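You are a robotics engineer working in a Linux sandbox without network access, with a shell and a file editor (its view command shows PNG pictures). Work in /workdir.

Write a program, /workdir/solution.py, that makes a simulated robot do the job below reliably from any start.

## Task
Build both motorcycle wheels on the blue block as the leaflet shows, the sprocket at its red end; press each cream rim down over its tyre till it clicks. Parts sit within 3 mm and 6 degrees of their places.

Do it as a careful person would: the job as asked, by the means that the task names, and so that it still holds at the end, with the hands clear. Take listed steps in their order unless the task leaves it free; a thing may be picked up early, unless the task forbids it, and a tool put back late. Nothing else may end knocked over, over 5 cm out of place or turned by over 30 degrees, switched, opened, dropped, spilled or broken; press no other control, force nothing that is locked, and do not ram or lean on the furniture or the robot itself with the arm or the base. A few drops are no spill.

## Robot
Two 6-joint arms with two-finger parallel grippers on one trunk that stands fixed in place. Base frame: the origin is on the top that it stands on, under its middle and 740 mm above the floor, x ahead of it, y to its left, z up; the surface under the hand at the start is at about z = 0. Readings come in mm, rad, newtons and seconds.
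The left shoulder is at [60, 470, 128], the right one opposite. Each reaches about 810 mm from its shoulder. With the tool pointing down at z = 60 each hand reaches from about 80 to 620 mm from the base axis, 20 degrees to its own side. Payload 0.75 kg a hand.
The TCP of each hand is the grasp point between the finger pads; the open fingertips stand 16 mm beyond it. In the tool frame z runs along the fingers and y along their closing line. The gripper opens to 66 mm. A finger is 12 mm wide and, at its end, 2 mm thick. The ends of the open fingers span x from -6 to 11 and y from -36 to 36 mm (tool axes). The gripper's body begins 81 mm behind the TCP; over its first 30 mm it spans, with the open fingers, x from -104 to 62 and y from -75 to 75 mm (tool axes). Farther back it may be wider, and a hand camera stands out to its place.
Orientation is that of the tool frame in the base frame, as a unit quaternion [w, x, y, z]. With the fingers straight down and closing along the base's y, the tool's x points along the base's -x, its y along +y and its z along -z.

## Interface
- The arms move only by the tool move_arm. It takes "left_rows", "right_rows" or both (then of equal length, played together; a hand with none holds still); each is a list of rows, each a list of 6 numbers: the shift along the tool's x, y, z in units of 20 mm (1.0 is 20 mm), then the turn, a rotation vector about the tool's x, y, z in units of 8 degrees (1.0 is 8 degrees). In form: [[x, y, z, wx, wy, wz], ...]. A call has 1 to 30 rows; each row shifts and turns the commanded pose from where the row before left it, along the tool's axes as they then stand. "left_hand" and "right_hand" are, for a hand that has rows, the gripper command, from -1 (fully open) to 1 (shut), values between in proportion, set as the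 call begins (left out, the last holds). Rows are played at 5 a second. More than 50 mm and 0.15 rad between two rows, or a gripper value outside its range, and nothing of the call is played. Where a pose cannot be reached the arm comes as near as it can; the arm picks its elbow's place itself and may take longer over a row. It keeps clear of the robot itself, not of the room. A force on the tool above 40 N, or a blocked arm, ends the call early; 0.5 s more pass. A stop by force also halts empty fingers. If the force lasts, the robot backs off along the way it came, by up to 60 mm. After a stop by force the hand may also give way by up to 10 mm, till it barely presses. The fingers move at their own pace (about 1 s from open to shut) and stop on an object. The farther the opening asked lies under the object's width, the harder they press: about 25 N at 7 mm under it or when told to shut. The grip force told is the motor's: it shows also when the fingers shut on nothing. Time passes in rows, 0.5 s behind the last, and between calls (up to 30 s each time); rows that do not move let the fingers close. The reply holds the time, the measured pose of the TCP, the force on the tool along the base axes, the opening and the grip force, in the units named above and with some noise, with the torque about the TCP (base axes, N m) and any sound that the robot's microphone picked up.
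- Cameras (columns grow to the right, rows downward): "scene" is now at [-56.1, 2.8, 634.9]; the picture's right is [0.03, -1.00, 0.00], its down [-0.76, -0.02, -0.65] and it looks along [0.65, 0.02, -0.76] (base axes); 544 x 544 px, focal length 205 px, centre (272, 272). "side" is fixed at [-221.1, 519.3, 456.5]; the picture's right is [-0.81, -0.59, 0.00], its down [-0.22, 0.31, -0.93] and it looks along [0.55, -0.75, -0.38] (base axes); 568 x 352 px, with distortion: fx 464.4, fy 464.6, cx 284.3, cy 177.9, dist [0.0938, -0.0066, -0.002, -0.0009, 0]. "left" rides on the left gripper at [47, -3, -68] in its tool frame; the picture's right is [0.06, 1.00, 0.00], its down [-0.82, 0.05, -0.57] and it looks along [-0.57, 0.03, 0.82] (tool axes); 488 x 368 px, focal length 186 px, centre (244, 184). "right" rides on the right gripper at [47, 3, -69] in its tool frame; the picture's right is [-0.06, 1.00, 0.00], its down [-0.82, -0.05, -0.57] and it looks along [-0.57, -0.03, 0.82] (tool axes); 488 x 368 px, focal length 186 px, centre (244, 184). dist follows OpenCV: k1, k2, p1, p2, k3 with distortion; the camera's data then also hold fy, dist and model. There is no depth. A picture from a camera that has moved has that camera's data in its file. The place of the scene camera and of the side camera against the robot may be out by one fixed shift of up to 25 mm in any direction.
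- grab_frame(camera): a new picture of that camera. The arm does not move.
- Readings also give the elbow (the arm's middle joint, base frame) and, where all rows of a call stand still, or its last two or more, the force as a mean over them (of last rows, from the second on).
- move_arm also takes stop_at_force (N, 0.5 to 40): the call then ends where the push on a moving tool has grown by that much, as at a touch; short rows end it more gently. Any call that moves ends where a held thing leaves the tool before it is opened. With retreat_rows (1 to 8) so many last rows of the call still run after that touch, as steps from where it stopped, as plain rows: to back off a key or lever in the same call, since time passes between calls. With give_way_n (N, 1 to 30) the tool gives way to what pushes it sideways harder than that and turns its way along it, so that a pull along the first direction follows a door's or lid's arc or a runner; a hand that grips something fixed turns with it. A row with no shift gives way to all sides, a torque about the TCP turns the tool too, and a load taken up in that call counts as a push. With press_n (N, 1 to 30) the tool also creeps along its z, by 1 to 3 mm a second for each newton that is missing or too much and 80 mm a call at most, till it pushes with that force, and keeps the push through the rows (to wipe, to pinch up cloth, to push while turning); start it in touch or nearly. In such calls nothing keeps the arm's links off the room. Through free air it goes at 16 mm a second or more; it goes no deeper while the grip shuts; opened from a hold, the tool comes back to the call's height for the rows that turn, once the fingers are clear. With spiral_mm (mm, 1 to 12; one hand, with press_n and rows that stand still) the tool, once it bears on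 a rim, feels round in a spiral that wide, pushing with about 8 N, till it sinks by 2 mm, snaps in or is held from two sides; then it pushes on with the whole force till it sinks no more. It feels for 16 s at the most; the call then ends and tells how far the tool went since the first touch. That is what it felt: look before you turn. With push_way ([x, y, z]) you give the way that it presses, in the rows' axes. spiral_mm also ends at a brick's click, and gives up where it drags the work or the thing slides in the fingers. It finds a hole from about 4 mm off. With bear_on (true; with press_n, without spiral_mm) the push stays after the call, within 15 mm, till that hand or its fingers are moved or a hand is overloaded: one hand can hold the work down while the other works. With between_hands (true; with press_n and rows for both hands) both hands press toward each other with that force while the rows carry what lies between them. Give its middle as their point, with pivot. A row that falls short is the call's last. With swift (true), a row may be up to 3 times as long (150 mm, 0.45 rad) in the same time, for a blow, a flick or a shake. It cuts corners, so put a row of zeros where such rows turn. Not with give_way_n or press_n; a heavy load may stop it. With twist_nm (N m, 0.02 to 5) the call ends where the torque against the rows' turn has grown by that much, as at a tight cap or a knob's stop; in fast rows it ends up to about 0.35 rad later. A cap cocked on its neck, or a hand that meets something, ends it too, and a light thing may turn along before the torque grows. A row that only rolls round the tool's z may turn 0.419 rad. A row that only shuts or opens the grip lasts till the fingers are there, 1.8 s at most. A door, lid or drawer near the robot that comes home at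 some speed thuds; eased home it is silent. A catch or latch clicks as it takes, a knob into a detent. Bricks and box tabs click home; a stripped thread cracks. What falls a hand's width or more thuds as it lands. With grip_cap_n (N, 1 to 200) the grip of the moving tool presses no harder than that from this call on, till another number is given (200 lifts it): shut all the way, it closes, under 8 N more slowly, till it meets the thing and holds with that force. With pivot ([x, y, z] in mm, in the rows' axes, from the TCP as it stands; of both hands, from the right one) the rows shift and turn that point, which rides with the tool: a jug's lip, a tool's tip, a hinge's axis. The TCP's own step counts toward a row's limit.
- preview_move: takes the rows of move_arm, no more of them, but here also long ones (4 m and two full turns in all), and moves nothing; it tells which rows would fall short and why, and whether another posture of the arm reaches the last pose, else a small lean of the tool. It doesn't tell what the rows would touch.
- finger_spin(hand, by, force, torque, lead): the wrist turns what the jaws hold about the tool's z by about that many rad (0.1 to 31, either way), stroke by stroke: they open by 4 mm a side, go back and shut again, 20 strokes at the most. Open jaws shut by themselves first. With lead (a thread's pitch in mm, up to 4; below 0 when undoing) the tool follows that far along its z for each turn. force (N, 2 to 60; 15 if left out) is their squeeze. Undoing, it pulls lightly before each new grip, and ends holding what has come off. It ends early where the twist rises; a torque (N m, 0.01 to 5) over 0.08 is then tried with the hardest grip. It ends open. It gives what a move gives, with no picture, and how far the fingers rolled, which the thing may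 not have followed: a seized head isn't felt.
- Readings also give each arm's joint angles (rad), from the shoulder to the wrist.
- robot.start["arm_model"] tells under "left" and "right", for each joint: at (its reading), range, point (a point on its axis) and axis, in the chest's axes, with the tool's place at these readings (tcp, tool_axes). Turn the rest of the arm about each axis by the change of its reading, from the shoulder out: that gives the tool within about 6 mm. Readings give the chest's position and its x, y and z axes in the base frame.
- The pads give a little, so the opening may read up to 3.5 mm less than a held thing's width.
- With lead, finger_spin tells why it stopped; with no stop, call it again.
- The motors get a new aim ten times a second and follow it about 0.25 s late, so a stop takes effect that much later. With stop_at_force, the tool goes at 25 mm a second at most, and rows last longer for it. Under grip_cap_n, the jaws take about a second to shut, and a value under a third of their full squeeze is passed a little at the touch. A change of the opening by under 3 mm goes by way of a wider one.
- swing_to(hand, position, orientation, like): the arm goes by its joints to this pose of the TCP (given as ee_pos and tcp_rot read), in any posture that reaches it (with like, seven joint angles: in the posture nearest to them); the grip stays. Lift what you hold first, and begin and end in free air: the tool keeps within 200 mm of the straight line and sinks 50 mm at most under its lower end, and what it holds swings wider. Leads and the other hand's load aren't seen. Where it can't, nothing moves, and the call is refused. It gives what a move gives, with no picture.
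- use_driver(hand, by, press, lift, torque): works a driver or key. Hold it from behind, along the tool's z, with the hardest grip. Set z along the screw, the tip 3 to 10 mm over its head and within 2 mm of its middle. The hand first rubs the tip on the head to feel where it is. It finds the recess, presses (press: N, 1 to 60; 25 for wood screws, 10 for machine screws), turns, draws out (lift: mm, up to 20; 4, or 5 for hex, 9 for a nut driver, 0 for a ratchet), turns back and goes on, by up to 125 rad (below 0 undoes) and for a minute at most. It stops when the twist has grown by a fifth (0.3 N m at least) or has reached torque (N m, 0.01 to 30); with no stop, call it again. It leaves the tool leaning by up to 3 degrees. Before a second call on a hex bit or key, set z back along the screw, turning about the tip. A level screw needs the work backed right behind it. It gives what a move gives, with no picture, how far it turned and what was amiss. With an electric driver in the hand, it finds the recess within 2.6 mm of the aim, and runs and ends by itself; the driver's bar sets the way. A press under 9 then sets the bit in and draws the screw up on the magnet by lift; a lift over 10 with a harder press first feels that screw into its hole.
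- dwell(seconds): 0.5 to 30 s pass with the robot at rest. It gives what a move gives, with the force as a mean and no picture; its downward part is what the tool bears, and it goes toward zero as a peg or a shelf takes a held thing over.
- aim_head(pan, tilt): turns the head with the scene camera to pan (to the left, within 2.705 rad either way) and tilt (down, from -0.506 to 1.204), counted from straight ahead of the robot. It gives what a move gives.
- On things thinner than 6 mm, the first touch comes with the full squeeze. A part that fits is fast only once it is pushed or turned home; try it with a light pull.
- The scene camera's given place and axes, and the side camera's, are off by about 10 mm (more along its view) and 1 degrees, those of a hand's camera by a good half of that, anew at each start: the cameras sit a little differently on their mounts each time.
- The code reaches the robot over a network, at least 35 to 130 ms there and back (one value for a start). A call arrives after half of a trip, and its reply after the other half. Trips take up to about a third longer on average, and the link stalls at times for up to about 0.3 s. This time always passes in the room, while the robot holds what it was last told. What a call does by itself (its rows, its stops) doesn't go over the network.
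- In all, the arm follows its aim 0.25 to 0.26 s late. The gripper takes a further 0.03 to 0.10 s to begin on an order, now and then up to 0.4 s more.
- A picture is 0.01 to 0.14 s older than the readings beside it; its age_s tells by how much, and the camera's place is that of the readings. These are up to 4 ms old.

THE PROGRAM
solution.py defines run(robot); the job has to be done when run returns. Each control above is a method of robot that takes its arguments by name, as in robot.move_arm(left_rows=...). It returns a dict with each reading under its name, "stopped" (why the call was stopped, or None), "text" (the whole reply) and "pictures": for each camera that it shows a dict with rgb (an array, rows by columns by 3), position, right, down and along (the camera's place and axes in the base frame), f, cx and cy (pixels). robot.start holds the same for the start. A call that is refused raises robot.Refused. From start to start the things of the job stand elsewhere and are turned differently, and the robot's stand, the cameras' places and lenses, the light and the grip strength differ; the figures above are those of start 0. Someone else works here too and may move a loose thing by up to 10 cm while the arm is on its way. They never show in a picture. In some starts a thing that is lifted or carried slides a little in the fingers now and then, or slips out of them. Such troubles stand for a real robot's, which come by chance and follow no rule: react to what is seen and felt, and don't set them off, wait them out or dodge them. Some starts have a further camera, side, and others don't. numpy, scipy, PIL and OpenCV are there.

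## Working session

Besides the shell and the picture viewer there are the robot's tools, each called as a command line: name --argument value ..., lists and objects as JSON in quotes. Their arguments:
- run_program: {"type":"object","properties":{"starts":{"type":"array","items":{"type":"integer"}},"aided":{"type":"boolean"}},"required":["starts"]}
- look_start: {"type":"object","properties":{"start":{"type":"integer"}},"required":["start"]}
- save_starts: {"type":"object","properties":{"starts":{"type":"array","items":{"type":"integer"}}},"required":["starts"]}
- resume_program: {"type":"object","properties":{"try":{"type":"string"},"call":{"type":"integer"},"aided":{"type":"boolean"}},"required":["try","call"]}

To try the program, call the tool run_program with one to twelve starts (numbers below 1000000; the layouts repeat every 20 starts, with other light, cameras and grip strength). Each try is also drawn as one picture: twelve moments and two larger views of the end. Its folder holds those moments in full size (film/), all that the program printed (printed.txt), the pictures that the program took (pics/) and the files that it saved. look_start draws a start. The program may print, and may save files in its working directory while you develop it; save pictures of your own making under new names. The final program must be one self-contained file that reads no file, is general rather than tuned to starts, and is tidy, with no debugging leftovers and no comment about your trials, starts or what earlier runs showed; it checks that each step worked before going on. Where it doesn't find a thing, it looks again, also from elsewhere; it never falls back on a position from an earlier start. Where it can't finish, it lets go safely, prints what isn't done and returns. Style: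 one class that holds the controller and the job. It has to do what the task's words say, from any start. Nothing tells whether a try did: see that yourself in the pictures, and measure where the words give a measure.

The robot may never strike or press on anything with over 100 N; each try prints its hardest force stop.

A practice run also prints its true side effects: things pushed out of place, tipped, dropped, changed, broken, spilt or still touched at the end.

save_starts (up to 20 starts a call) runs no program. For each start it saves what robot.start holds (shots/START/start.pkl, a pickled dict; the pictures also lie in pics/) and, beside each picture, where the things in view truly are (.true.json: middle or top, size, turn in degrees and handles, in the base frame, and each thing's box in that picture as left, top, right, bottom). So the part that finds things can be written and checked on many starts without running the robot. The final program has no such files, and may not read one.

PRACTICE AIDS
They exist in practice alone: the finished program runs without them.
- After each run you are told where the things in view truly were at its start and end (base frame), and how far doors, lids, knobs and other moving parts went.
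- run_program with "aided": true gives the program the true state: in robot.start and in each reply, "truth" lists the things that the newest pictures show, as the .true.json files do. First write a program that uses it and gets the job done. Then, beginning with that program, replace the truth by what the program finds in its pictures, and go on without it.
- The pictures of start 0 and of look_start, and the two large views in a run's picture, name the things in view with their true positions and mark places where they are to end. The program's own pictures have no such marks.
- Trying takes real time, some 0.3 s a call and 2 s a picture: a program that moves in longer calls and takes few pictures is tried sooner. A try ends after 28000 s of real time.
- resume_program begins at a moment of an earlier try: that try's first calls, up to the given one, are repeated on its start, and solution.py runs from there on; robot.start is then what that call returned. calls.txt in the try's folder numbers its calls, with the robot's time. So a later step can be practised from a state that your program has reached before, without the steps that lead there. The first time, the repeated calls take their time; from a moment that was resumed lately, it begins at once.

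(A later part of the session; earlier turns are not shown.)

run_program --starts '[0]' --aided true

```text
start 0: the program ran to its end; ended at 32 s after 28 calls; force stops 0; side effects: none; picture: runs/002_start0/film.png
truly, at the start (base frame, mm): brake drum middle [253.0, -12.0, 23.0], turned -90.0 degrees; chain sprocket middle [253.0, -80.0, 23.0], turned -90.0 degrees; grey wheel core middle [338.0, 199.0, 5.0], turned 2.0 degrees; treaded tyre middle [348.0, -277.0, 15.0], turned 43.0 degrees; grey wheel core middle [372.0, 94.0, 20.0], turned -32.0 degrees; treaded tyre middle [206.0, -258.0, 16.0], turned 23.0 degrees; cream wheel rim middle [199.0, -120.0, 17.0], turned 5.0 degrees; cream wheel rim middle [267.0, -159.0, 17.0], turned 99.0 degrees; wheel block middle [355.0, -50.0, 34.0], turned -90.0 degrees; wheel project board middle [325.0, -50.0, 12.0], turned -90.0 degrees; wheel leaflet middle [592.0, -75.0, 133.0], turned -88.0 degrees
truly, at the end (base frame, mm): brake drum middle [349.0, -74.0, 23.0], turned 128.0 degrees; chain sprocket middle [347.0, -142.0, 23.0], turned 96.0 degrees; grey wheel core middle [338.0, 199.0, 5.0], turned 2.0 degrees; treaded tyre middle [451.0, -418.0, 6.0], turned 49.0 degrees; grey wheel core middle [471.0, 27.0, 20.0], turned -34.0 degrees; treaded tyre middle [291.0, -400.0, 6.0], turned 37.0 degrees; cream wheel rim middle [291.0, -180.0, 17.0], turned 3.0 degrees; cream wheel rim middle [357.0, -221.0, 17.0], turned 97.0 degrees; wheel project board middle [419.0, -115.0, 12.0], turned -92.0 degrees; wheel block middle [448.0, -116.0, 34.0], turned -93.0 degrees; wheel leaflet middle [654.0, -73.0, 133.0], turned -90.0 degrees
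right_tcp_rot', 'right_ft_force', 'right_mean force', 'right_wrist_torque', 'right_grip_width', 'right_grip_force', 'right_joint angles', 'right_elbow', "left joints allow a turn about the tool's z of", 'chest position', 'chest axes', 'head pan, tilt', 'truth', 'pictures'])
cmd [ 440. -180.  220.] got [440.7, -175.2, 211.7] [-0.6   1.24  0.13] [6.2, 5.8, 2.2] 3.9 [] None
cmd [ 440. -180.  130.] got [438.7, -178.5, 138.5] [ 0.64 -0.17  0.35] [0.9, 0.4, 2.9] 5.8 [] None
cmd [440. -75. 220.] got [441.3, -77.3, 222.9] [0.23 0.08 0.04] [-6.1, -7.8, -3.8] 8.0 [] None
cmd [440. -75. 130.] got [440.2, -73.6, 134.1] [ 0.34 -0.04  0.06] [1.5, 2.0, 2.0] 9.8 [] None
cmd [440.  30. 220.] got [439.2, -13.3, 185.2] [ 0.06  0.3  -0.34] [-2.9, -5.1, -1.6] 11.2 [] None
cmd [440.  30. 130.] got [437.2, -13.7, 83.8] [-1.08  1.11  0.16] [-3.2, -3.2, -0.7] 13.1 [] None
taken
dict_keys(['stopped', 'text', 'taken', 'truth', 'pictures'])
cmd [355. -50. 120.] got [353.5, -90.9, 70.1] [-1.26  0.46  0.34] [4.9, 5.9, 0.1] 15.1 [] None
cmd [355. -90.  80.] got [351.4, -123.7, 43.2] [ 0.57 -0.34  0.34] [5.0, 8.1, 5.4] 16.7 [] None
cmd [253. -50.  80.] got [252.6, -92.7, 33.2] [-1.15  0.23  0.  ] [2.6, 5.1, -1.0] 18.8 [] None
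cmd [ 267. -159.   60.] got [259.7, -184.0, 30.3] [ 2.06 -0.8   3.78] [-1.8, 17.5, 7.2] 20.8 [] None
cmd [ 348. -277.   70.] got [337.8, -310.6, 30.7] [0.8  1.15 4.59] [-6.9, 8.3, -4.3] 23.0 [] None
cmd [372.  94.  70.] got [369.7, 36.2, 32.2] [-0.69  0.23  0.  ] [0.7, -0.3, 1.0] 26.7 [] None
cmd [372.  94.  70.] got [369.9, 37.0, 28.6] [-0.69  0.23  0.  ] [3.5, 4.3, 0.8] 27.9 [] None
cmd [372.  94.  70.] got [369.8, 37.0, 28.5] [-0.69  0.23  0.  ] [2.8, 3.9, -0.7] 29.1 [] None
t: 31.7
left_ee_pos: [301.2, 258.0, 254.1]
left_tcp_rot: [-0.005, -0.001, 1.0, 0.001]
left_ft_force: [0.4, -1.8, 0.5]
left_mean force: [1.34, -1.32, 0.16]
left_wrist_torque: [-0.02, -0.01, 0.02]
left_grip_width: 66.3
left_grip_force: 0.1
left_joint angles: [0.719, -0.119, 0.0, 1.62, 0.005, 1.649, 0.721]
left_elbow: [78.9, 456.6, 431.9]
right_ee_pos: [369.6, 37.0, 28.4]
right_tcp_rot: [-0.002, 0.0, 1.0, -0.006]
right_ft_force: [1.7, 3.1, -0.3]
right_mean force: [2.09, 3.09, 0.0]
right_wrist_torque: [-0.09, 0.02, 0.01]
right_grip_width: 65.9
right_grip_force: 0.0
right_joint angles: [1.023, 1.157, 0.0, 0.302, -0.002, 1.696, 1.021]
right_elbow: [216.2, -216.3, 194.3]
chest position: [-0.0, 0.1, 128.0]
chest axes: [[1.0, 0.0, 0.0], [0.0, 1.0, 0.0], [0.0, 0.0, 1.0]]
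head pan, tilt: [0.026, 0.859]
```

```bash
cd /workdir; ls runs/002_start0 runs/002_start0/pics; head -c 3000 runs/002_start0/printed.txt; echo; cut -c1-400 runs/002_start0/calls.txt | head -20
```

```text
runs/002_start0:
calls.txt
film
film.png
pics
printed.txt
solution.py

runs/002_start0/pics:
000_left.json
000_left.png
000_right.json
000_right.png
000_scene.json
000_scene.png
000_side.json
000_side.png
003_right.json
003_right.png
006_right.json
006_right.png
008_right.json
008_right.png
010_right.json
010_right.png
013_right.json
013_right.png
015_right.json
015_right.png
017_right.json
017_right.png
020_right.json
020_right.png
022_right.json
022_right.png
024_right.json
024_right.png
027_right.json
027_right.png
029_right.json
029_right.png
cmd [300. 260. 257.] got [301.8, 256.1, 252.1] [0.57 0.92 0.11] [5.5, -4.3, 4.1] 2.0 [] None
t: 2.0
left_ee_pos: [301.8, 256.1, 252.1]
left_tcp_rot: [-0.008, -0.001, 1.0, 0.005]
left_ft_force: [5.5, -4.3, 4.1]
left_mean force: [4.63, -4.19, 3.06]
left_wrist_torque: [0.14, 0.16, -0.01]
left_grip_width: 66.3
left_grip_force: 0.2
left_joint angles: [0.721, -0.108, 0.0, 1.616, 0.005, 1.653, 0.723]
left_elbow: [78.7, 451.3, 432.8]
right_ee_pos: [335.2, -115.6, 226.9]
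right_tcp_rot: [-0.003, -0.001, 1.0, -0.005]
right_ft_force: [0.5, 0.2, 0.1]
right_mean force: [0.34, -0.02, 0.16]
right_wrist_torque: [-0.06, 0.09, 0.0]
right_grip_width: 65.7
right_grip_force: 0.0
right_joint angles: [0.911, 0.328, 0.0, 1.131, 0.0, 1.696, 0.909]
right_elbow: [154.9, -351.1, 391.8]
left joints allow a turn about the tool's z of: [3.665, -2.269]
chest position: [-0.0, 0.1, 128.0]
chest axes: [[1.0, 0.0, 0.0], [0.0, 1.0, 0.0], [0.0, 0.0, 1.0]]
head pan, tilt: [0.026, 0.859]
dict_keys(['stopped', 'text', 't', 'left_ee_pos', 'left_tcp_rot', 'left_ft_force', 'left_mean force', 'left_wrist_torque', 'left_grip_width', 'left_grip_force', 'left_joint angles', 'left_elbow', 'right_ee_pos', 'right_tcp_rot', 'right_ft_force', 'right_mean force', 'right_wrist_torque', 'right_grip_width', 'right_grip_force', 'right_joint angles', 'right_elbow', "left joints allow a turn about the tool's z of", 'chest position', 'chest axes', 'head pan, tilt', 'truth', 'pictures'])
cmd [ 440. -180.  220.] got [440.7, -175.2, 211.7] [-0.6   1.24  0.13] [6.2, 5.8, 2.2] 3.9 [] None
cmd [ 440. -180.  130.] got [438.7, -178.5, 138.5] [ 0.64 -0.17  0.35] [0.9, 0.4, 2.9] 5.8 [] None
cmd [440. -75. 220.] got [441.3, -77.3, 222.9] [0.23 0.08 0.04] [-6.1, -7.8, -3.8] 8.0 [] None
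cmd [440. -75. 130.] got [440.2, -73.6, 134.1] [ 0.34 -0.04  0.06] [1.5, 2.0, 2.0] 9.8 [] None
cmd [440.  30. 220.] got [439.2, -13.3, 185.2] [ 0.06  0.3  -0.34] [-2.9, -5.1, -1.6] 11.2 [] None
cmd [440.  30. 130.] got [437.2, -13.7, 83.8] [-1.08  1.11  0.16] [-3.2, -3.2, -0.7] 13.1 [] None
taken
dict_keys(['stopped', 'text', 'taken', 'truth', 'pictures'])
cmd [355. -50. 120.] got [353.5, -90.9, 70.1] [-1.26  0.46  0.34] [4.9, 5.9, 0.1] 15.1 [] None
cmd [355. -90.  80.] got [351.4, -123.7, 43.2] [ 0.57 -0.34  0.34] [5.0, 8.1, 5.4] 16.7 [] None
cmd [253. -50.  80.] got [252.6, -92.7, 33.2] [-1.15  0.23  0.  ] [2.6, 5.1, -1.0] 18.8 [] None
cmd [ 267. -159.   60.] got [259.7, -184.0, 30.3] [ 2.06 -0.8   3.78] [-1.8, 17.5, 7.2] 20.8 [] None
cmd [ 348
1 2.0 s move_arm
2 3.9 s move_arm
3 4.0 s grab_frame
4 5.8 s move_arm
5 5.8 s grab_frame
6 8.0 s move_arm
7 8.1 s grab_frame
8 9.8 s move_arm
9 9.9 s grab_frame
10 11.2 s move_arm
11 11.3 s grab_frame
12 13.1 s move_arm
13 13.1 s grab_frame
14 15.1 s move_arm
15 15.2 s grab_frame
16 16.7 s move_arm
17 16.8 s grab_frame
18 18.8 s move_arm
19 18.8 s grab_frame
20 20.8 s move_arm
```

View /workdir/runs/002_start0/film.png

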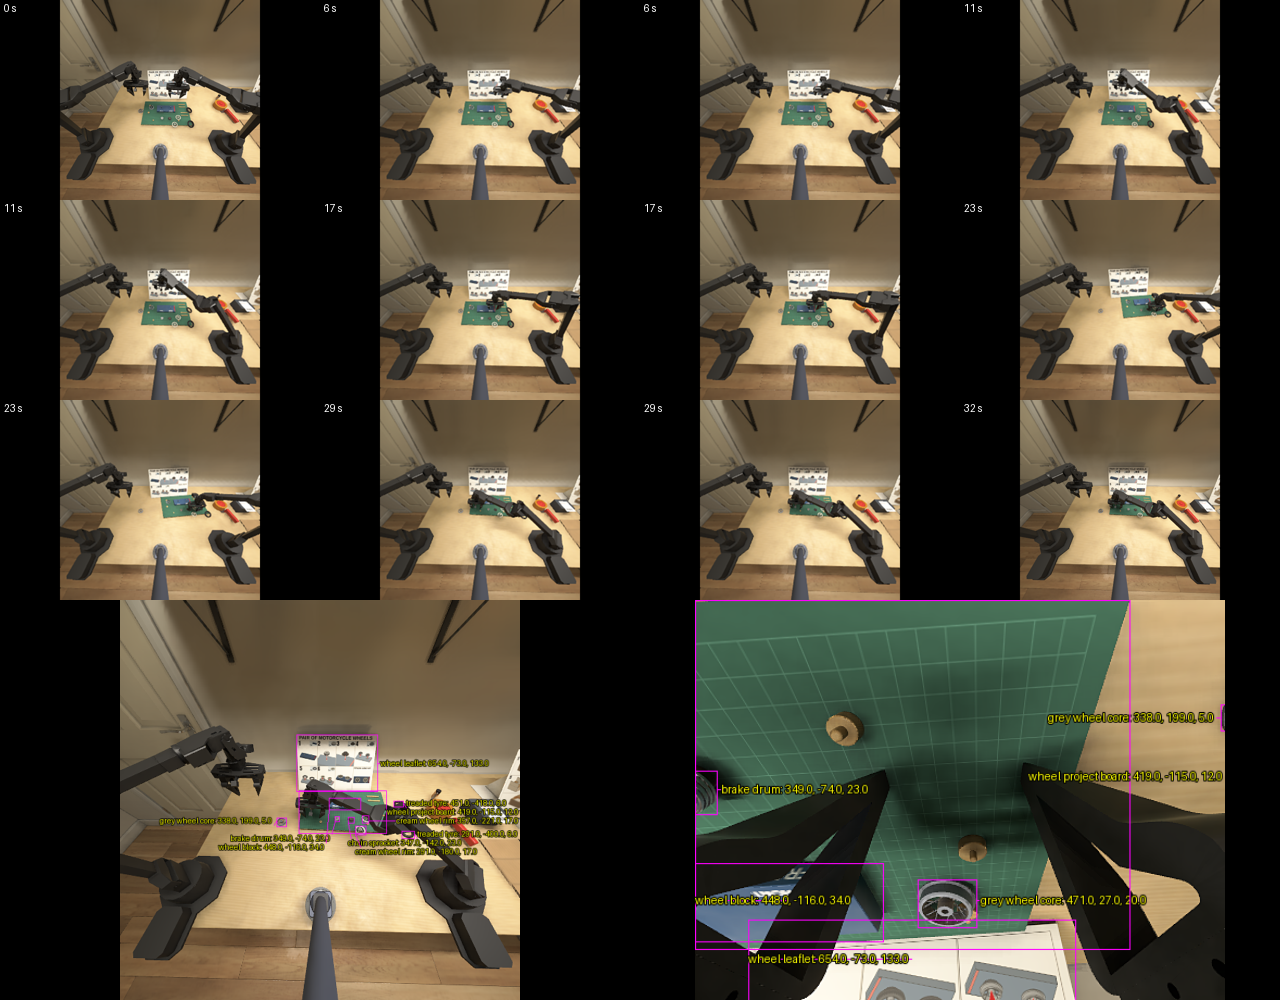

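```bash
cd /workdir; cat > mont.py <<'EOF'
import sys,cv2,numpy as np,os
def mont(files,out,cols=3,scale=1.0,rot=False,crop=None):
    ims=[]
    for f in files:
        im=cv2.imread(f) if isinstance(f,str) else f
        if crop: im=im[crop[1]:crop[3],crop[0]:crop[2]]
        if rot: im=im[::-1,::-1]
        im=cv2.resize(im,None,fx=scale,fy=scale,interpolation=cv2.INTER_CUBIC)
        if isinstance(f,str): cv2.putText(im,os.path.basename(f)[:-4],(3,14),0,0.5,(0,255,255),1)
        ims.append(im)
    H=max(i.shape[0] for i in ims);W=max(i.shape[1] for i in ims)
    rows=(len(ims)+cols-1)//cols
    M=np.zeros((rows*H,cols*W,3),np.uint8)
    for k,i in enumerate(ims): M[k//cols*H:k//cols*H+i.shape[0],k%cols*W:k%cols*W+i.shape[1]]=i
    cv2.imwrite(out,M)
EOF
python3 -c "
from mont import *
d='runs/002_start0/pics/'
mont([d+f'{i:03d}_right.png' for i in (6,8,10,13)],'v/a.png',2,1.7,True)
mont([d+f'{i:03d}_right.png' for i in (17,20,22,24)],'v/b.png',2,1.7,False)
"
```

```text
(no output)
```

View /workdir/v/a.png

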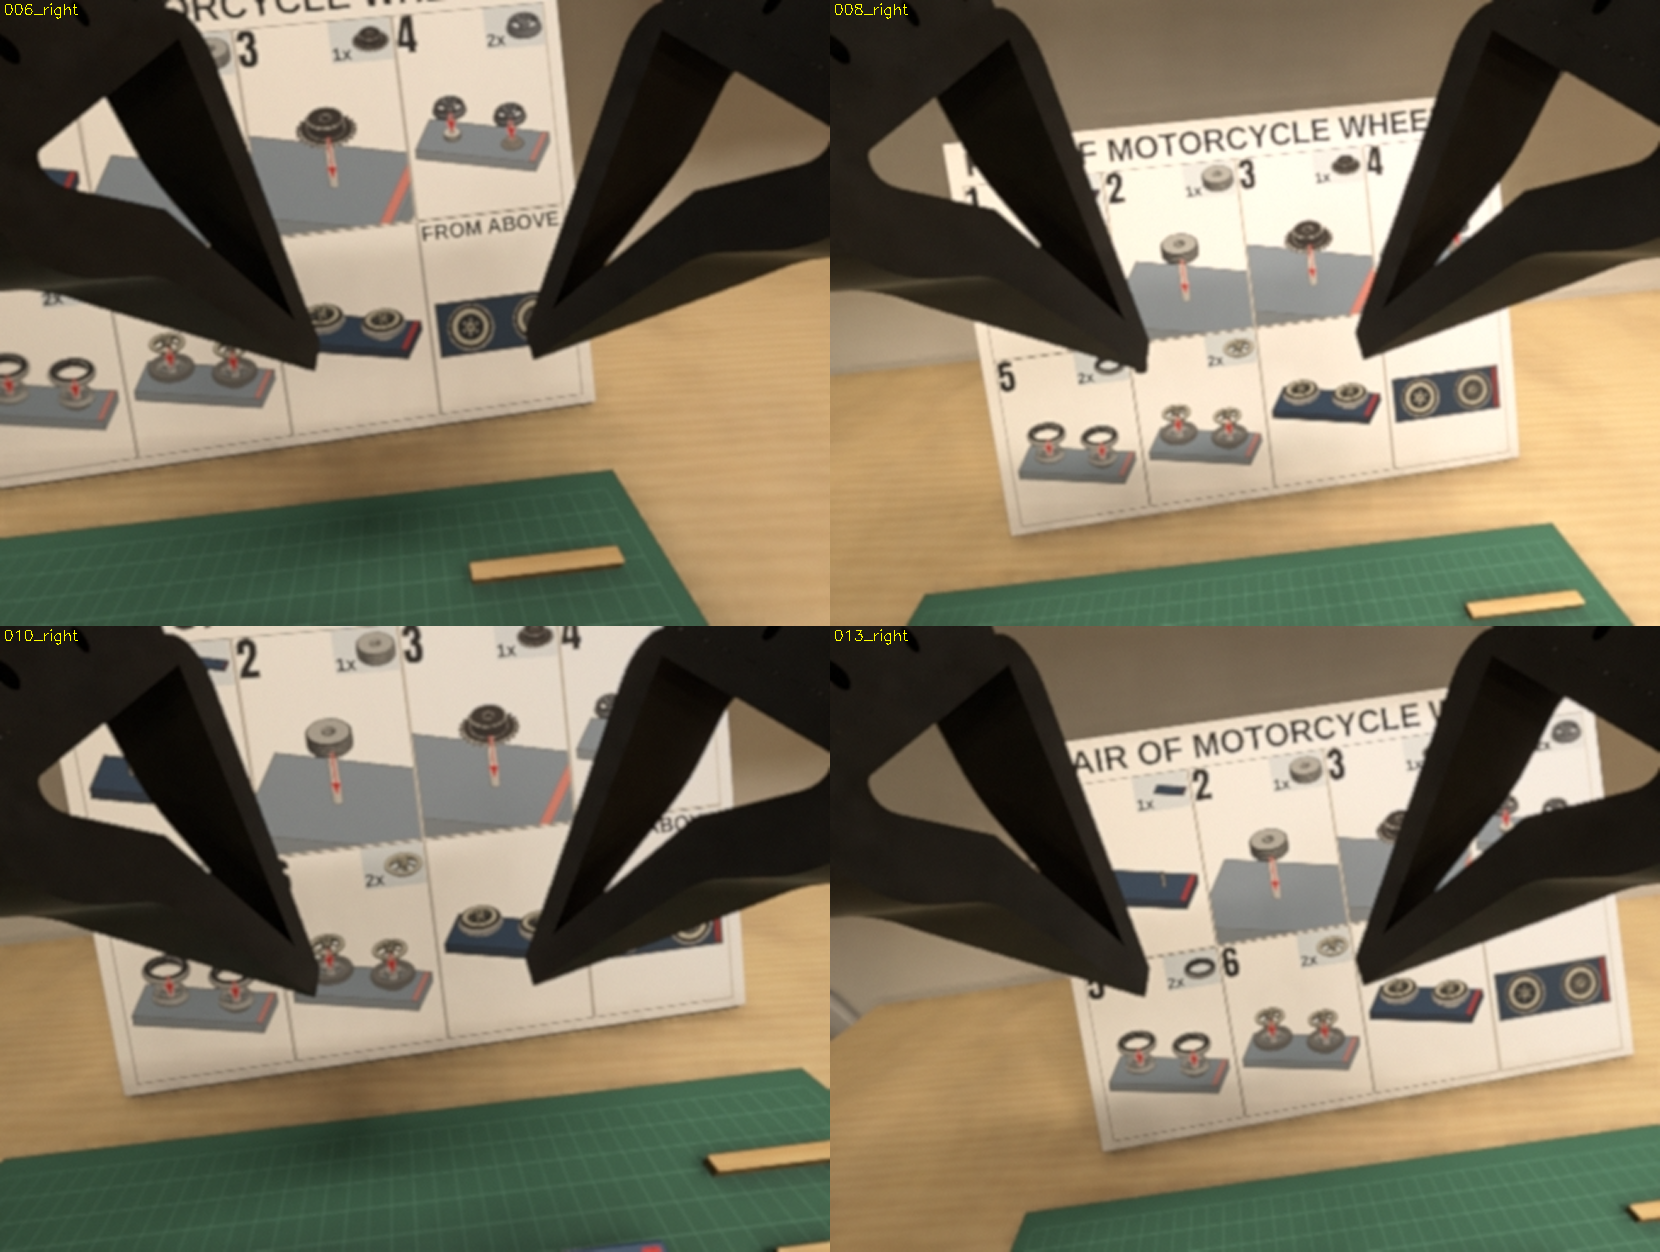

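View /workdir/v/b.png

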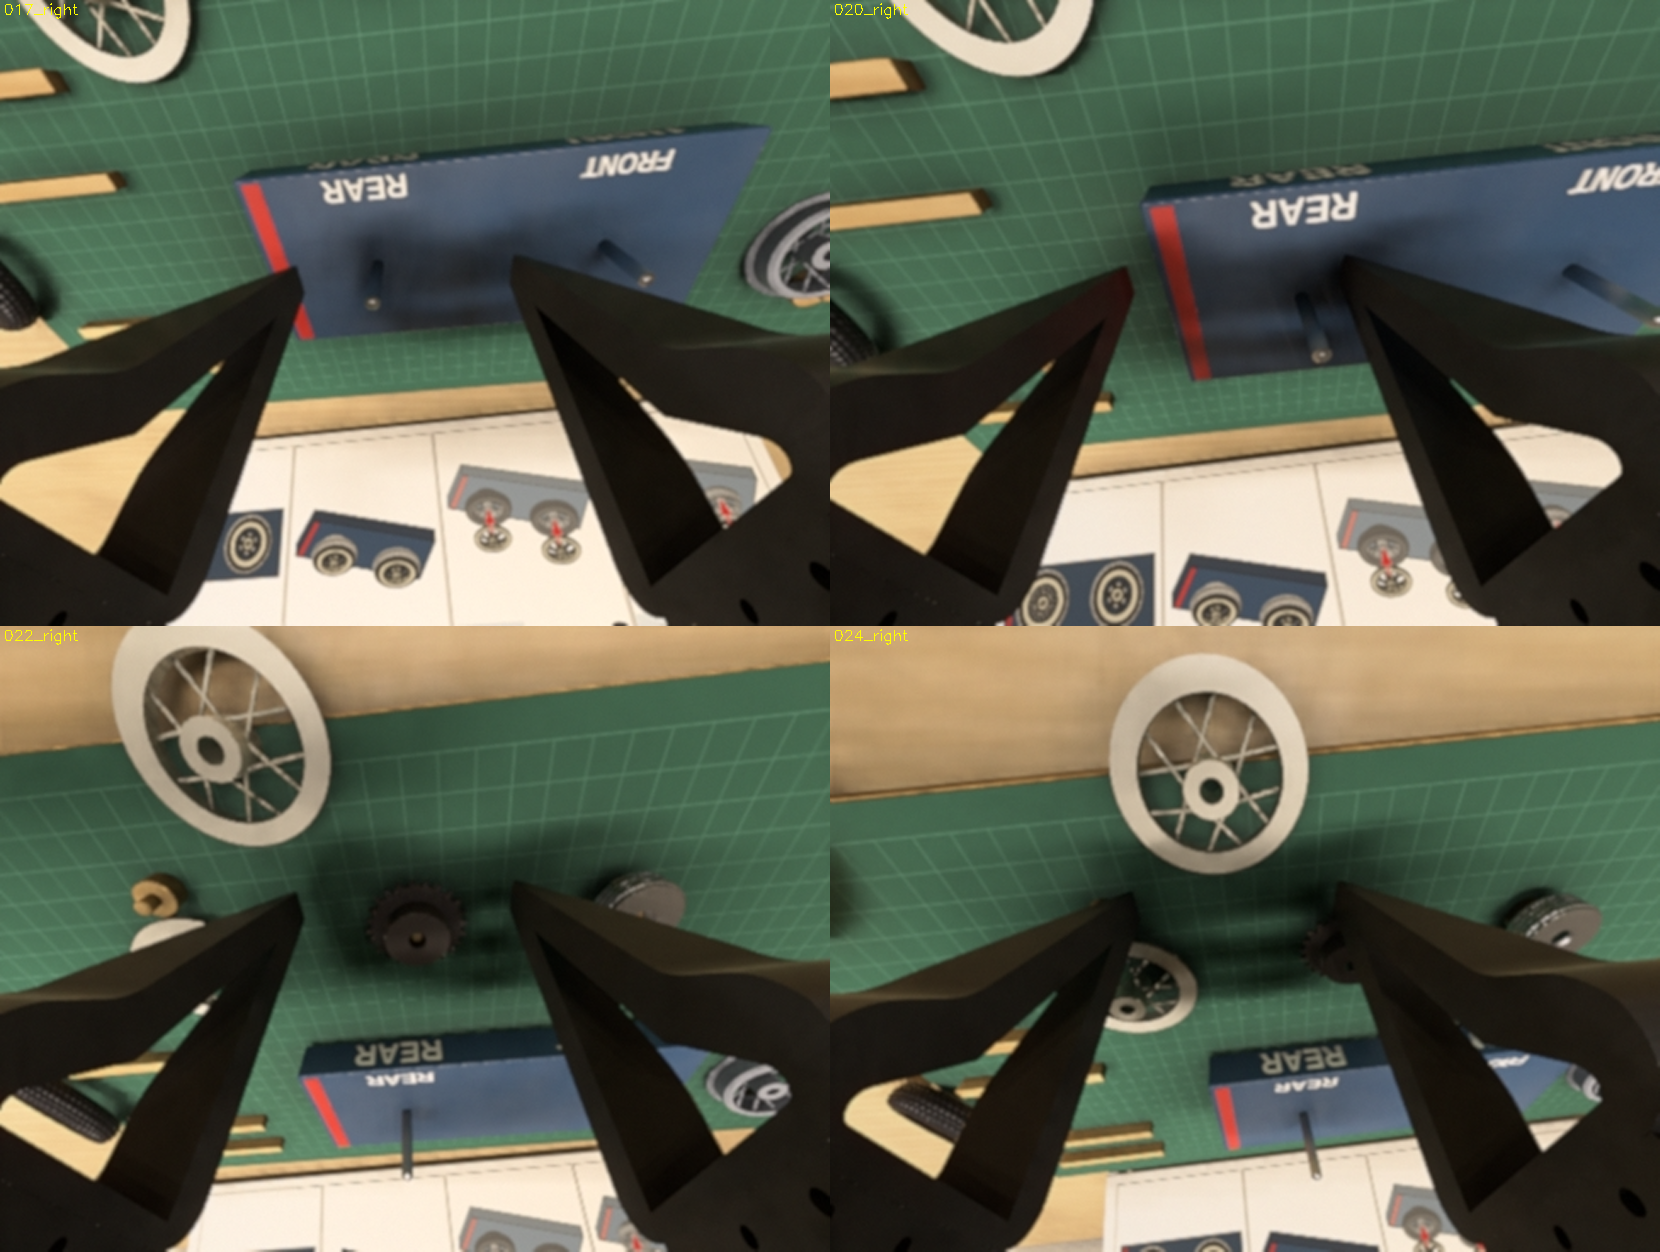

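```bash
cd /workdir
cat > lib.py <<'EOF'
import numpy as np, pickle
from scipy.spatial.transform import Rotation as Rot
def q2R(q): return Rot.from_quat([q[1],q[2],q[3],q[0]]).as_matrix()
DOWN=np.diag([-1.,1,-1])
Rx=lambda d:Rot.from_euler('x',d,degrees=True).as_matrix()
Ry=lambda d:Rot.from_euler('y',d,degrees=True).as_matrix()
Rz=lambda d:Rot.from_euler('z',d,degrees=True).as_matrix()
IDX=[0,1,3,4,5,6]
class Kin:
    def __init__(s,st,h):
        m=st['arm_model'][h]; c=np.array(st['chest position'])
        s.at=np.array(m['at'])[IDX]; s.pt=np.array(m['point'])[IDX]+c; s.ax=np.array(m['axis'])[IDX]
        s.ax/=np.linalg.norm(s.ax,axis=1)[:,None]
        s.p=np.array(m['tcp'])+c; s.R=Rot.from_matrix(np.array(m['tool_axes']).T).as_matrix(); s.rng=np.array(m['range'])[IDX]
    def fk(s,q,jac=False):
        R=np.eye(3);t=np.zeros(3);A=[];P=[]
        for i in range(6):
            A.append(R@s.ax[i]);P.append(R@s.pt[i]+t)
            Q=Rot.from_rotvec(s.ax[i]*(q[i]-s.at[i])).as_matrix()
            t=t+R@(s.pt[i]-Q@s.pt[i]);R=R@Q
        p=R@s.p+t;R=R@s.R
        if jac:
            A=np.array(A);return p,R,np.vstack([np.cross(A,p-np.array(P)).T,A.T])
        return p,R
    def ik(s,p,R,q):
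        q=np.array(q,float)
        for _ in range(40):
            a,b,J=s.fk(q,True)
            e=np.r_[p-a,Rot.from_matrix(R@b.T).as_rotvec()*200]
            if np.abs(e).max()<1e-3: return q,True
            J[3:]*=200
            d=np.linalg.solve(J.T@J+np.eye(6)*1,J.T@e); q=q+d*min(1,0.3/np.abs(d).max())
        return q,False
class Dev:
    def __init__(s,robot):
        s.r=robot; st=s.last=robot.start; s.log=[]
        s.cmd={h:(np.array(st[h+'_ee_pos']),q2R(st[h+'_tcp_rot'])) for h in ('left','right')}
        s.kin={h:Kin(st,h) for h in ('left','right')} if 'arm_model' in st else None
    def q(s,h): return np.array(s.last[h+'_joint angles'])[IDX]
    def go(s,h,p,R,extra=2,step=25,n=None,quiet=False,**kw):
        p0,R0=s.cmd[h]; p=np.array(p,float)
        if s.kin and not s.kin[h].ik(p,R,s.q(h))[1]: print('UNREACHABLE',p); return None
        rv=Rot.from_matrix(R0.T@R).as_rotvec()
        n=n or max(1,int(np.ceil(max(np.linalg.norm(p-p0)/step,np.linalg.norm(rv)/0.12))))
        rows=[];Rc=R0
        for i in range(n):
            rows.append(list(Rc.T@(p-p0)/n/20)+list(np.degrees(rv/n)/8))
            Rc=Rc@Rot.from_rotvec(rv/n).as_matrix()
        rows+=[[0]*6]*extra
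        r=s.r.move_arm(**{h+'_rows':[[float(x) for x in r] for r in rows]},**kw)
        s.cmd[h]=(p,R); s.last=r
        s.log.append(('go',h,p,R,{k:v for k,v in r.items() if k!='pictures'}))
        if not quiet: s.show(h)
        return r
    def show(s,h):
        p,R=s.cmd[h]; r=s.last
        dq=''
        if s.kin:
            qc,_=s.kin[h].ik(p,R,s.q(h)); dq=((s.q(h)-qc)*1000).round(0).astype(int)
        print('cmd',p.round(1),'err',(r[h+'_ee_pos']-p).round(1),'dq',dq,'F',r.get(h+'_mean force',r[h+'_ft_force']),'t',r['t'],r['stopped'] or '')
    def pic(s,h,tag=''):
        g=s.r.grab_frame(camera=h)
        s.log.append(('pic',h,tag,g['pictures'][h],g.get('truth'),{k:v for k,v in s.last.items() if k!='pictures'}))
        return g['pictures'][h]
    def save(s): pickle.dump((s.r.start,s.log),open('log.pkl','wb'))
EOF
cat > solution.py <<'EOF'
import sys; sys.path.insert(0,'/workdir')
from lib import *
def run(robot):
    d=Dev(robot); h='right'
    p=np.array([330,-90,130.])
    d.go(h,p,DOWN)
    for i in range(4): d.go(h,p,DOWN,extra=3)
    for ax in (2,0,1):
        print('axis',ax)
        for s in [1]*7+[-1]*9:
            p=p.copy(); p[ax]+=s*1.5
            d.go(h,p,DOWN,extra=1)
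    print(robot.preview_move(right_rows=[[0,0,0,0,0,0]]))
    print(robot.preview_move(right_rows=[[0,10,0,0,0,0]]))
    for i in range(3):
        d.last=robot.dwell(seconds=5); d.show(h)
    d.save()
EOF
```

```text
(no output)
```

run_program --starts '[0]' --aided true

```text
start 0: the program ran to its end; ended at 71 s after 58 calls; force stops 0; side effects: none; picture: runs/003_start0/film.png
truly, at the start (base frame, mm): brake drum middle [253.0, -12.0, 23.0], turned -90.0 degrees; chain sprocket middle [253.0, -80.0, 23.0], turned -90.0 degrees; grey wheel core middle [338.0, 199.0, 5.0], turned 2.0 degrees; treaded tyre middle [348.0, -277.0, 15.0], turned 43.0 degrees; grey wheel core middle [372.0, 94.0, 20.0], turned -32.0 degrees; treaded tyre middle [206.0, -258.0, 16.0], turned 23.0 degrees; cream wheel rim middle [199.0, -120.0, 17.0], turned 5.0 degrees; cream wheel rim middle [267.0, -159.0, 17.0], turned 99.0 degrees; wheel block middle [355.0, -50.0, 34.0], turned -90.0 degrees; wheel project board middle [325.0, -50.0, 12.0], turned -90.0 degrees; wheel leaflet middle [592.0, -75.0, 133.0], turned -88.0 degrees
truly, at the end (base frame, mm): brake drum middle [253.0, -12.0, 23.0], turned -90.0 degrees; chain sprocket middle [253.0, -80.0, 23.0], turned -90.0 degrees; grey wheel core middle [338.0, 199.0, 5.0], turned 2.0 degrees; treaded tyre middle [348.0, -277.0, 15.0], turned 43.0 degrees; grey wheel core middle [372.0, 94.0, 20.0], turned -32.0 degrees; treaded tyre middle [206.0, -258.0, 16.0], turned 23.0 degrees; cream wheel rim middle [199.0, -120.0, 17.0], turned 5.0 degrees; cream wheel rim middle [267.0, -159.0, 17.0], turned 99.0 degrees; wheel block middle [355.0, -50.0, 34.0], turned -90.0 degrees; wheel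 project board middle [325.0, -50.0, 12.0], turned -90.0 degrees; wheel leaflet middle [592.0, -75.0, 133.0], turned -88.0 degrees
 57.0]}, {'name': 'wheel project board', 'centre': [325.0, -50.0, 12.0], 'size': [440.0, 260.0, 24.0], 'yaw': -90.0, 'tilt': 0, 'foot_top_z': [0.0, 24.0]}, {'name': 'wheel leaflet', 'centre': [592.0, -75.0, 133.0], 'size': [420.0, 193.0, 265.0], 'yaw': -88.0, 'tilt': 0, 'foot_top_z': [0.0, 265.0]}], 'pictures': {}}
{'stopped': None, 'text': 'right hand would fall short: row 1 (row 1: the arm is stretched; short by 74.0 mm and 0.0 rad; no clear posture reaches the last pose from here)', 'right hand would fall short': 'row 1 (row 1: the arm is stretched; short by 74.0 mm and 0.0 rad; no clear posture reaches the last pose from here)', 'truth': [{'name': 'brake drum', 'centre': [253.0, -12.0, 23.0], 'size': [23.0, 22.0, 9.0], 'yaw': -90.0, 'tilt': 0, 'foot_top_z': [18.0, 27.0]}, {'name': 'chain sprocket', 'centre': [253.0, -80.0, 23.0], 'size': [29.0, 29.0, 9.0], 'yaw': -90.0, 'tilt': 0, 'foot_top_z': [18.0, 27.0]}, {'name': 'grey wheel core', 'centre': [338.0, 199.0, 5.0], 'size': [47.0, 47.0, 13.0], 'yaw': 2.0, 'tilt': 0, 'foot_top_z': [-1.0, 12.0]}, {'name': 'treaded tyre', 'centre': [348.0, -277.0, 15.0], 'size': [62.0, 62.0, 12.0], 'yaw': 43.0, 'tilt': 21, 'foot_top_z': [-6.0, 36.0]}, {'name': 'grey wheel core', 'centre': [372.0, 94.0, 20.0], 'size': [47.0, 47.0, 13.0], 'yaw': -32.0, 'tilt': 9, 'foot_top_z': [8.0, 32.0]}, {'name': 'treaded tyre', 'centre': [206.0, -258.0, 16.0], 'size': [62.0, 62.0, 12.0], 'yaw': 23.0, 'tilt': 22, 'foot_top_z': [-5.0, 36.0]}, {'name': 'cream wheel rim', 'centre': [199.0, -120.0, 17.0], 'size': [47.0, 47.0, 15.0], 'yaw': 5.0, 'tilt': 0, 'foot_top_z': [10.0, 25.0]}, {'name': 'cream wheel rim', 'centre': [267.0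, -159.0, 17.0], 'size': [47.0, 47.0, 15.0], 'yaw': 99.0, 'tilt': 0, 'foot_top_z': [10.0, 25.0]}, {'name': 'wheel block', 'centre': [355.0, -50.0, 34.0], 'size': [176.0, 72.0, 46.0], 'yaw': -90.0, 'tilt': 0, 'foot_top_z': [11.0, 57.0]}, {'name': 'wheel project board', 'centre': [325.0, -50.0, 12.0], 'size': [440.0, 260.0, 24.0], 'yaw': -90.0, 'tilt': 0, 'foot_top_z': [0.0, 24.0]}, {'name': 'wheel leaflet', 'centre': [592.0, -75.0, 133.0], 'size': [420.0, 193.0, 265.0], 'yaw': -88.0, 'tilt': 0, 'foot_top_z': [0.0, 265.0]}], 'pictures': {}}
cmd [327. -93. 127.] err [-0.8  0.5 -9.2] dq [ 2 22 -2  1  3  5] F [3.84, 5.54, 0.05] t 59.7 
cmd [327. -93. 127.] err [-0.9  0.  -8.1] dq [ 2 18  0  1  2  3] F [2.88, 4.29, -0.26] t 65.2 
cmd [327. -93. 127.] err [-0.7  0.1 -7.3] dq [ 2 17  0  1  2  3] F [2.37, 3.23, -0.43] t 70.8
```

```bash
cd /workdir; cut -c1-700 $(ls -d runs/*|tail -1)/printed.txt
```

```text
cmd [330. -90. 130.] err [ 1.4 -1.9  6.7] dq [ -4 -12  -2  -3   4  -3] F [0.75, 0.54, 2.03] t 2.0 
cmd [330. -90. 130.] err [ 1.3 -2.   6.2] dq [ -4 -12  -2  -3   4  -3] F [0.52, 0.03, 1.81] t 3.3 
cmd [330. -90. 130.] err [ 1.3 -2.   5.7] dq [ -4 -12   0  -3   4  -3] F [-0.15, -0.52, 1.76] t 4.7 
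cmd [330. -90. 130.] err [ 1.2 -2.   5.3] dq [ -4 -12   0  -3   4  -3] F [-0.02, -0.59, 1.81] t 6.1 
cmd [330. -90. 130.] err [ 0.8 -2.   5. ] dq [ -4 -10   0  -3   4  -3] F [0.13, -0.83, 1.26] t 7.4 
axis 2
cmd [330.  -90.  131.5] err [ 0.6 -2.   3.4] dq [-4 -9  3 -3  0 -1] F [-2.7, -3.2, -1.1] t 8.4 
cmd [330. -90. 133.] err [ 0.1 -1.6  2.8] dq [-2 -8  4 -1  1  1] F [-0.8, -0.9, 0.8] t 9.4 
cmd [330.  -90.  134.5] err [ 0.1 -1.4  1.3] dq [-2 -7  8 -1 -3  1] F [-1.7, -2.1, -1.9] t 10.3 
cmd [330. -90. 136.] err [ 0.2 -1.4 -0.2] dq [-2 -6 11 -1 -8  1] F [-2.3, -2.8, -0.7] t 11.3 
cmd [330.  -90.  137.5] err [-0.4 -1.8 -0.7] dq [-2 -6 11 -1 -6  1] F [-3.6, -5.2, -1.8] t 12.2 
cmd [330. -90. 139.] err [-0.6 -2.  -1.5] dq [-2 -5 12 -1 -5  1] F [-2.0, -4.6, -1.7] t 13.2 
cmd [330.  -90.  140.5] err [-0.5 -1.8 -1.2] dq [-2 -4 10 -1 -3  1] F [-3.3, -4.2, -1.7] t 14.2 
cmd [330. -90. 139.] err [-0.5 -1.6  0.5] dq [-2 -4  5 -1  2  1] F [-2.2, -3.1, -1.4] t 15.2 
cmd [330.  -90.  137.5] err [-0.5 -1.5  2. ] dq [-2 -5  1 -1  6  1] F [-1.1, -2.1, -0.7] t 16.1 
cmd [330. -90. 136.] err [ 0.3 -0.7  3.1] dq [-2 -5 -3 -1  4  1] F [1.1, 2.9, 1.8] t 17.1 
cmd [330.  -90.  134.5] err [ 0.4 -0.4  3.8] dq [-2 -6 -3 -1  4  1] F [2.0, 1.7, 2.4] t 18.1 
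cmd [330. -90. 133.] err [ 0.4 -0.3  4.1] dq [-2 -7 -2 -1  1  1] F [1.2, 0.3, 2.3] t 19.0 
cmd [330.  -90.  131.5] err [0.7 0.1 5.3] dq [-2 -8 -6 -1  4  1] F [0.9, 1.5, 2.8] t 20.0 
cmd [330. -90. 130.] err [0.8 0.1 5.9] dq [ 0 -9 -5 -1  4  1] F [1.3, 2.1, 1.9] t 20.9 
cmd [330.  -90.  128.5] err [0.6 0.3 6.2] dq [  0 -10  -6  -1   4   1] F [0.8, 0.7, 1.7] t 21.9 
cmd [330. -90. 127.] err [0.5 0.3 6.7] dq [  0 -11  -5  -1   5   1] F [0.4, 1.0, 2.6] t 22.9 
axis 0
cmd [331.5 -90.  127. ] err [-0.9  0.3  4.7] dq [ 3 -8 -1 -1  4  4] F [-3.5, -4.4, -0.6] t 23.8 
cmd [333. -90. 127.] err [-1.4 -0.4  4.5] dq [  2 -11   2  -1   2   5] F [-2.5, -3.4, -1.0] t 24.8 
cmd [334.5 -90.  127. ] err [-2.1 -0.7  3.6] dq [  3 -11   7  -1   0   4] F [-3.7, -6.4, -0.8] t 25.8 
cmd [336. -90. 127.] err [-1.  -0.8  2.2] dq [ 0 -9  7 -1 -2  3] F [-3.8, -4.6, -0.4] t 27.0 
cmd [337.5 -90.  127. ] err [-1.3 -0.7  2.2] dq [  1 -10   8  -1  -4   2] F [-4.0, -5.6, -1.2] t 27.9 
cmd [339. -90. 127.] err [-1.1 -0.9  2.2] dq [ 2 -9 10 -1 -6  3] F [-4.8, -6.5, -2.1] t 28.9 
cmd [340.5 -90.  127. ] err [-1.1 -0.6  3.4] dq [  0 -12   6  -1  -3   1] F [-4.4, -5.8, -2.0] t 29.9 
cmd [339. -90. 127.] err [ 0.5 -0.6  3.3] dq [-2 -8  1 -1 -1 -1] F [-0.5, -0.9, 0.8] t 30.8 
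cmd [337.5 -90.  127. ] err [ 1.7 -1.1  2.5] dq [-5 -5 -2  1  1 -4] F [2.2, 2.0, 1.2] t 31.8 
cmd [336. -90. 127.] err [ 1.8 -0.5  2. ] dq [-3 -2 -5  1  3 -2] F [2.2, 2.9, 1.6] t 32.8 
cmd [334.5 -90.  127. ] err [ 2.  -1.1  0.4] dq [-4  1 -5  1  3 -5] F [2.5, 3.1, 1.7] t 33.7 
cmd [333. -90. 127.] err [ 1.9 -1.  -0.9] dq [-5  4 -5  1  4 -4] F [3.0, 2.9, 1.3] t 34.7 
cmd [331.5 -90.  127. ] err [ 1.4 -0.4 -1.7] dq [-4  7 -6  1  6 -1] F [3.2, 4.2, 1.0] t 35.6 
cmd [330. -90. 127.] err [ 1.6 -0.4 -2.9] dq [-4 10 -5  1  3 -3] F [3.4, 4.0, 1.0] t 36.6 
cmd [328.5 -90.  127. ] err [ 1.4 -0.9 -5.2] dq [-4 13 -1  1  2 -1] F [3.8, 4.9, 0.6] t 37.6 
cmd [327. -90. 127.] err [ 1.4 -0.5 -6.2] dq [-3 15 -3  1  2 -1] F [4.0, 5.1, 1.4] t 38.6 
axis 1
cmd [327.  -88.5 127. ] err [ 1.  -1.8 -6.1] dq [-4 11  4  1 -1 -3] F [1.5, 0.2, -0.4] t 39.5 
cmd [327. -87. 127.] err [ 1.  -1.6 -3.6] dq [-4  7  2  1  0 -3] F [-2.1, -3.2, -2.2] t 40.5 
cmd [327.  -85.5 127. ] err [ 0.2 -1.7 -2.7] dq [-2  2  7  1 -3  0] F [-1.9, -2.2, -1.4] t 41.5 
cmd [327. -84. 127.] err [ 1.4 -1.7  0.3] dq [-3 -2  3  1 -1 -2] F [-2.3, -5.6, -1.7] t 42.4 
cmd [327.  -82.5 127. ] err [ 0.3 -2.4  0.1] dq [-4 -6 10  1 -4 -3] F [-2.6, -4.7, -1.7] t 43.4 
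cmd [327. -81. 127.] err [-0.3 -2.5  1.4] dq [ -2 -11  12   1  -4  -1] F [-3.3, -5.6, -1.9] t 44.4 
cmd [327.  -79.5 127. ] err [ 0.1 -1.9  2.8] dq [ -2 -12  10   1  -6  -1] F [-4.1, -6.3, -1.3] t 45.3 
cmd [327. -81. 127.] err [ 0.1 -0.3  2.8] dq [ 0 -8  3  1 -3  1] F [-0.2, -3.3, 0.7] t 46.3 
cmd [327.  -82.5 127. ] err [-0.3  0.7  2.3] dq [ 2 -3 -2  1 -1  3] F [2.3, 2.6, 2.2] t 47.2 
cmd [327. -84. 127.] err [-0.4  2.1  2.1] dq [ 4  1 -7  1  2  5] F [0.7, 2.6, 1.4] t 48.2 
cmd [327.  -85.5 127. ] err [-1.8  1.4 -1.7] dq [ 5  5 -2  1  1  7] F [1.6, 4.1, 1.5] t 49.2 
cmd [327. -87. 127.] err [-1.1  1.7 -2.8] dq [ 3 10 -5  1  4  4] F [1.8, 3.5, 1.0] t 50.1 
cmd [327.  -88.5 127. ] err [-0.9  1.3 -4.5] dq [ 3 14 -6  1  4  4] F [3.4, 5.0, 2.1] t 51.1 
cmd [327. -90. 127.] err [-1.3  1.5 -6.3] dq [ 4 16 -6  1  5  5] F [3.4, 4.7, 0.6] t 52.1 
cmd [327.  -91.5 127. ] err [-0.7  1.8 -6.9] dq [  4  21 -10   1   6   5] F [3.7, 6.4, 0.6] t 53.0 
cmd [327. -93. 127.] err [-0.7  1.  -9.8] dq [ 2 25 -5  1  3  5] F [3.8, 6.7, 0.7] t 54.0 
{'stopped': None, 'text': 'every row is in reach', 'every row is in reach': '', 'truth': [{'name': 'brake drum', 'centre': [253.0, -12.0, 23.0], 'size': [23.0, 22.0, 9.0], 'yaw': -90.0, 'tilt': 0, 'foot_top_z': [18.0, 27.0]}, {'name': 'chain sprocket', 'centre': [253.0, -80.0, 23.0], 'size': [29.0, 29.0, 9.0], 'yaw': -90.0, 'tilt': 0, 'foot_top_z': [18.0, 27.0]}, {'name': 'grey wheel core', 'centre': [338.0, 199.0, 5.0], 'size': [47.0, 47.0, 13.0], 'yaw': 2.0, 'tilt': 0, 'foot_top_z': [-1.0, 12.0]}, {'name': 'treaded tyre', 'centre': [348.0, -277.0, 15.0], 'size': [62.0, 62.0, 12.0], 'yaw': 43.0, 'tilt': 21, 'foot_top_z': [-6.0, 36.0]}, {'name': 'grey wheel core', 'centre': [372.0, 94.0, 20.
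{'stopped': None, 'text': 'right hand would fall short: row 1 (row 1: the arm is stretched; short by 74.0 mm and 0.0 rad; no clear posture reaches the last pose from here)', 'right hand would fall short': 'row 1 (row 1: the arm is stretched; short by 74.0 mm and 0.0 rad; no clear posture reaches the last pose from here)', 'truth': [{'name': 'brake drum', 'centre': [253.0, -12.0, 23.0], 'size': [23.0, 22.0, 9.0], 'yaw': -90.0, 'tilt': 0, 'foot_top_z': [18.0, 27.0]}, {'name': 'chain sprocket', 'centre': [253.0, -80.0, 23.0], 'size': [29.0, 29.0, 9.0], 'yaw': -90.0, 'tilt': 0, 'foot_top_z': [18.0, 27.0]}, {'name': 'grey wheel core', 'centre': [338.0, 199.0, 5.0], 'size': [47.0, 47.0, 13.0], 'ya
cmd [327. -93. 127.] err [-0.8  0.5 -9.2] dq [ 2 22 -2  1  3  5] F [3.84, 5.54, 0.05] t 59.7 
cmd [327. -93. 127.] err [-0.9  0.  -8.1] dq [ 2 18  0  1  2  3] F [2.88, 4.29, -0.26] t 65.2 
cmd [327. -93. 127.] err [-0.7  0.1 -7.3] dq [ 2 17  0  1  2  3] F [2.37, 3.23, -0.43] t 70.8 
```

```bash
cd /workdir
cat > solution.py <<'EOF'
import sys; sys.path.insert(0,'/workdir')
from lib import *
def run(robot):
    d=Dev(robot)
    def shot(h,p,R,tag):
        if d.go(h,p,R,extra=3,quiet=True): d.pic(h,tag)
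    d.go('left',[250,300,250],DOWN)
    h='right'
    shot(h,[270,0,220],DOWN,'top')
    shot(h,[230,0,200],Ry(25)@DOWN,'top')
    shot(h,[290,20,110],DOWN,'block')
    shot(h,[250,20,80],Ry(-45)@DOWN,'block')
    shot(h,[203,20,65],DOWN,'spr')
    shot(h,[203,20,60],Ry(-45)@DOWN,'spr')
    shot(h,[198,-109,60],Ry(-45)@DOWN,'tyre')
    shot(h,[198,-109,60],DOWN,'tyre')
    shot(h,[225,-109,60],Ry(25)@DOWN,'tyre')
    shot(h,[250,-200,220],DOWN,'top')
    d.go(h,[250,-300,250],DOWN)
    h='left'
    shot(h,[270,200,220],DOWN,'top')
    shot(h,[269,253,62],DOWN,'rim')
    shot(h,[290,253,62],Ry(25)@DOWN,'rim')
    shot(h,[269,253,55],Ry(-50)@DOWN,'rim')
    shot(h,[187,237,60],Ry(-50)@DOWN,'core')
    shot(h,[187,237,62],DOWN,'core')
    shot(h,[210,237,62],Ry(25)@DOWN,'core')
    shot(h,[225,88,65],Ry(25)@DOWN,'drum')
    shot(h,[203,88,65],DOWN,'drum')
    shot(h,[203,88,65],Ry(-45)@DOWN,'drum')
    shot(h,[305,94,100],DOWN,'pin')
    shot(h,[325,94,95],Ry(25)@DOWN,'pin')
    d.go(h,[305,94,150],DOWN)
    for g in (0.6,0.2,-0.2,-0.6,1):
        d.go(h,[305,94,150],DOWN,extra=6,left_hand=g,quiet=True); d.pic(h,'grip'); print(g,d.last['left_grip_width'])
    d.save()
EOF
```

```text
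(no output)
```

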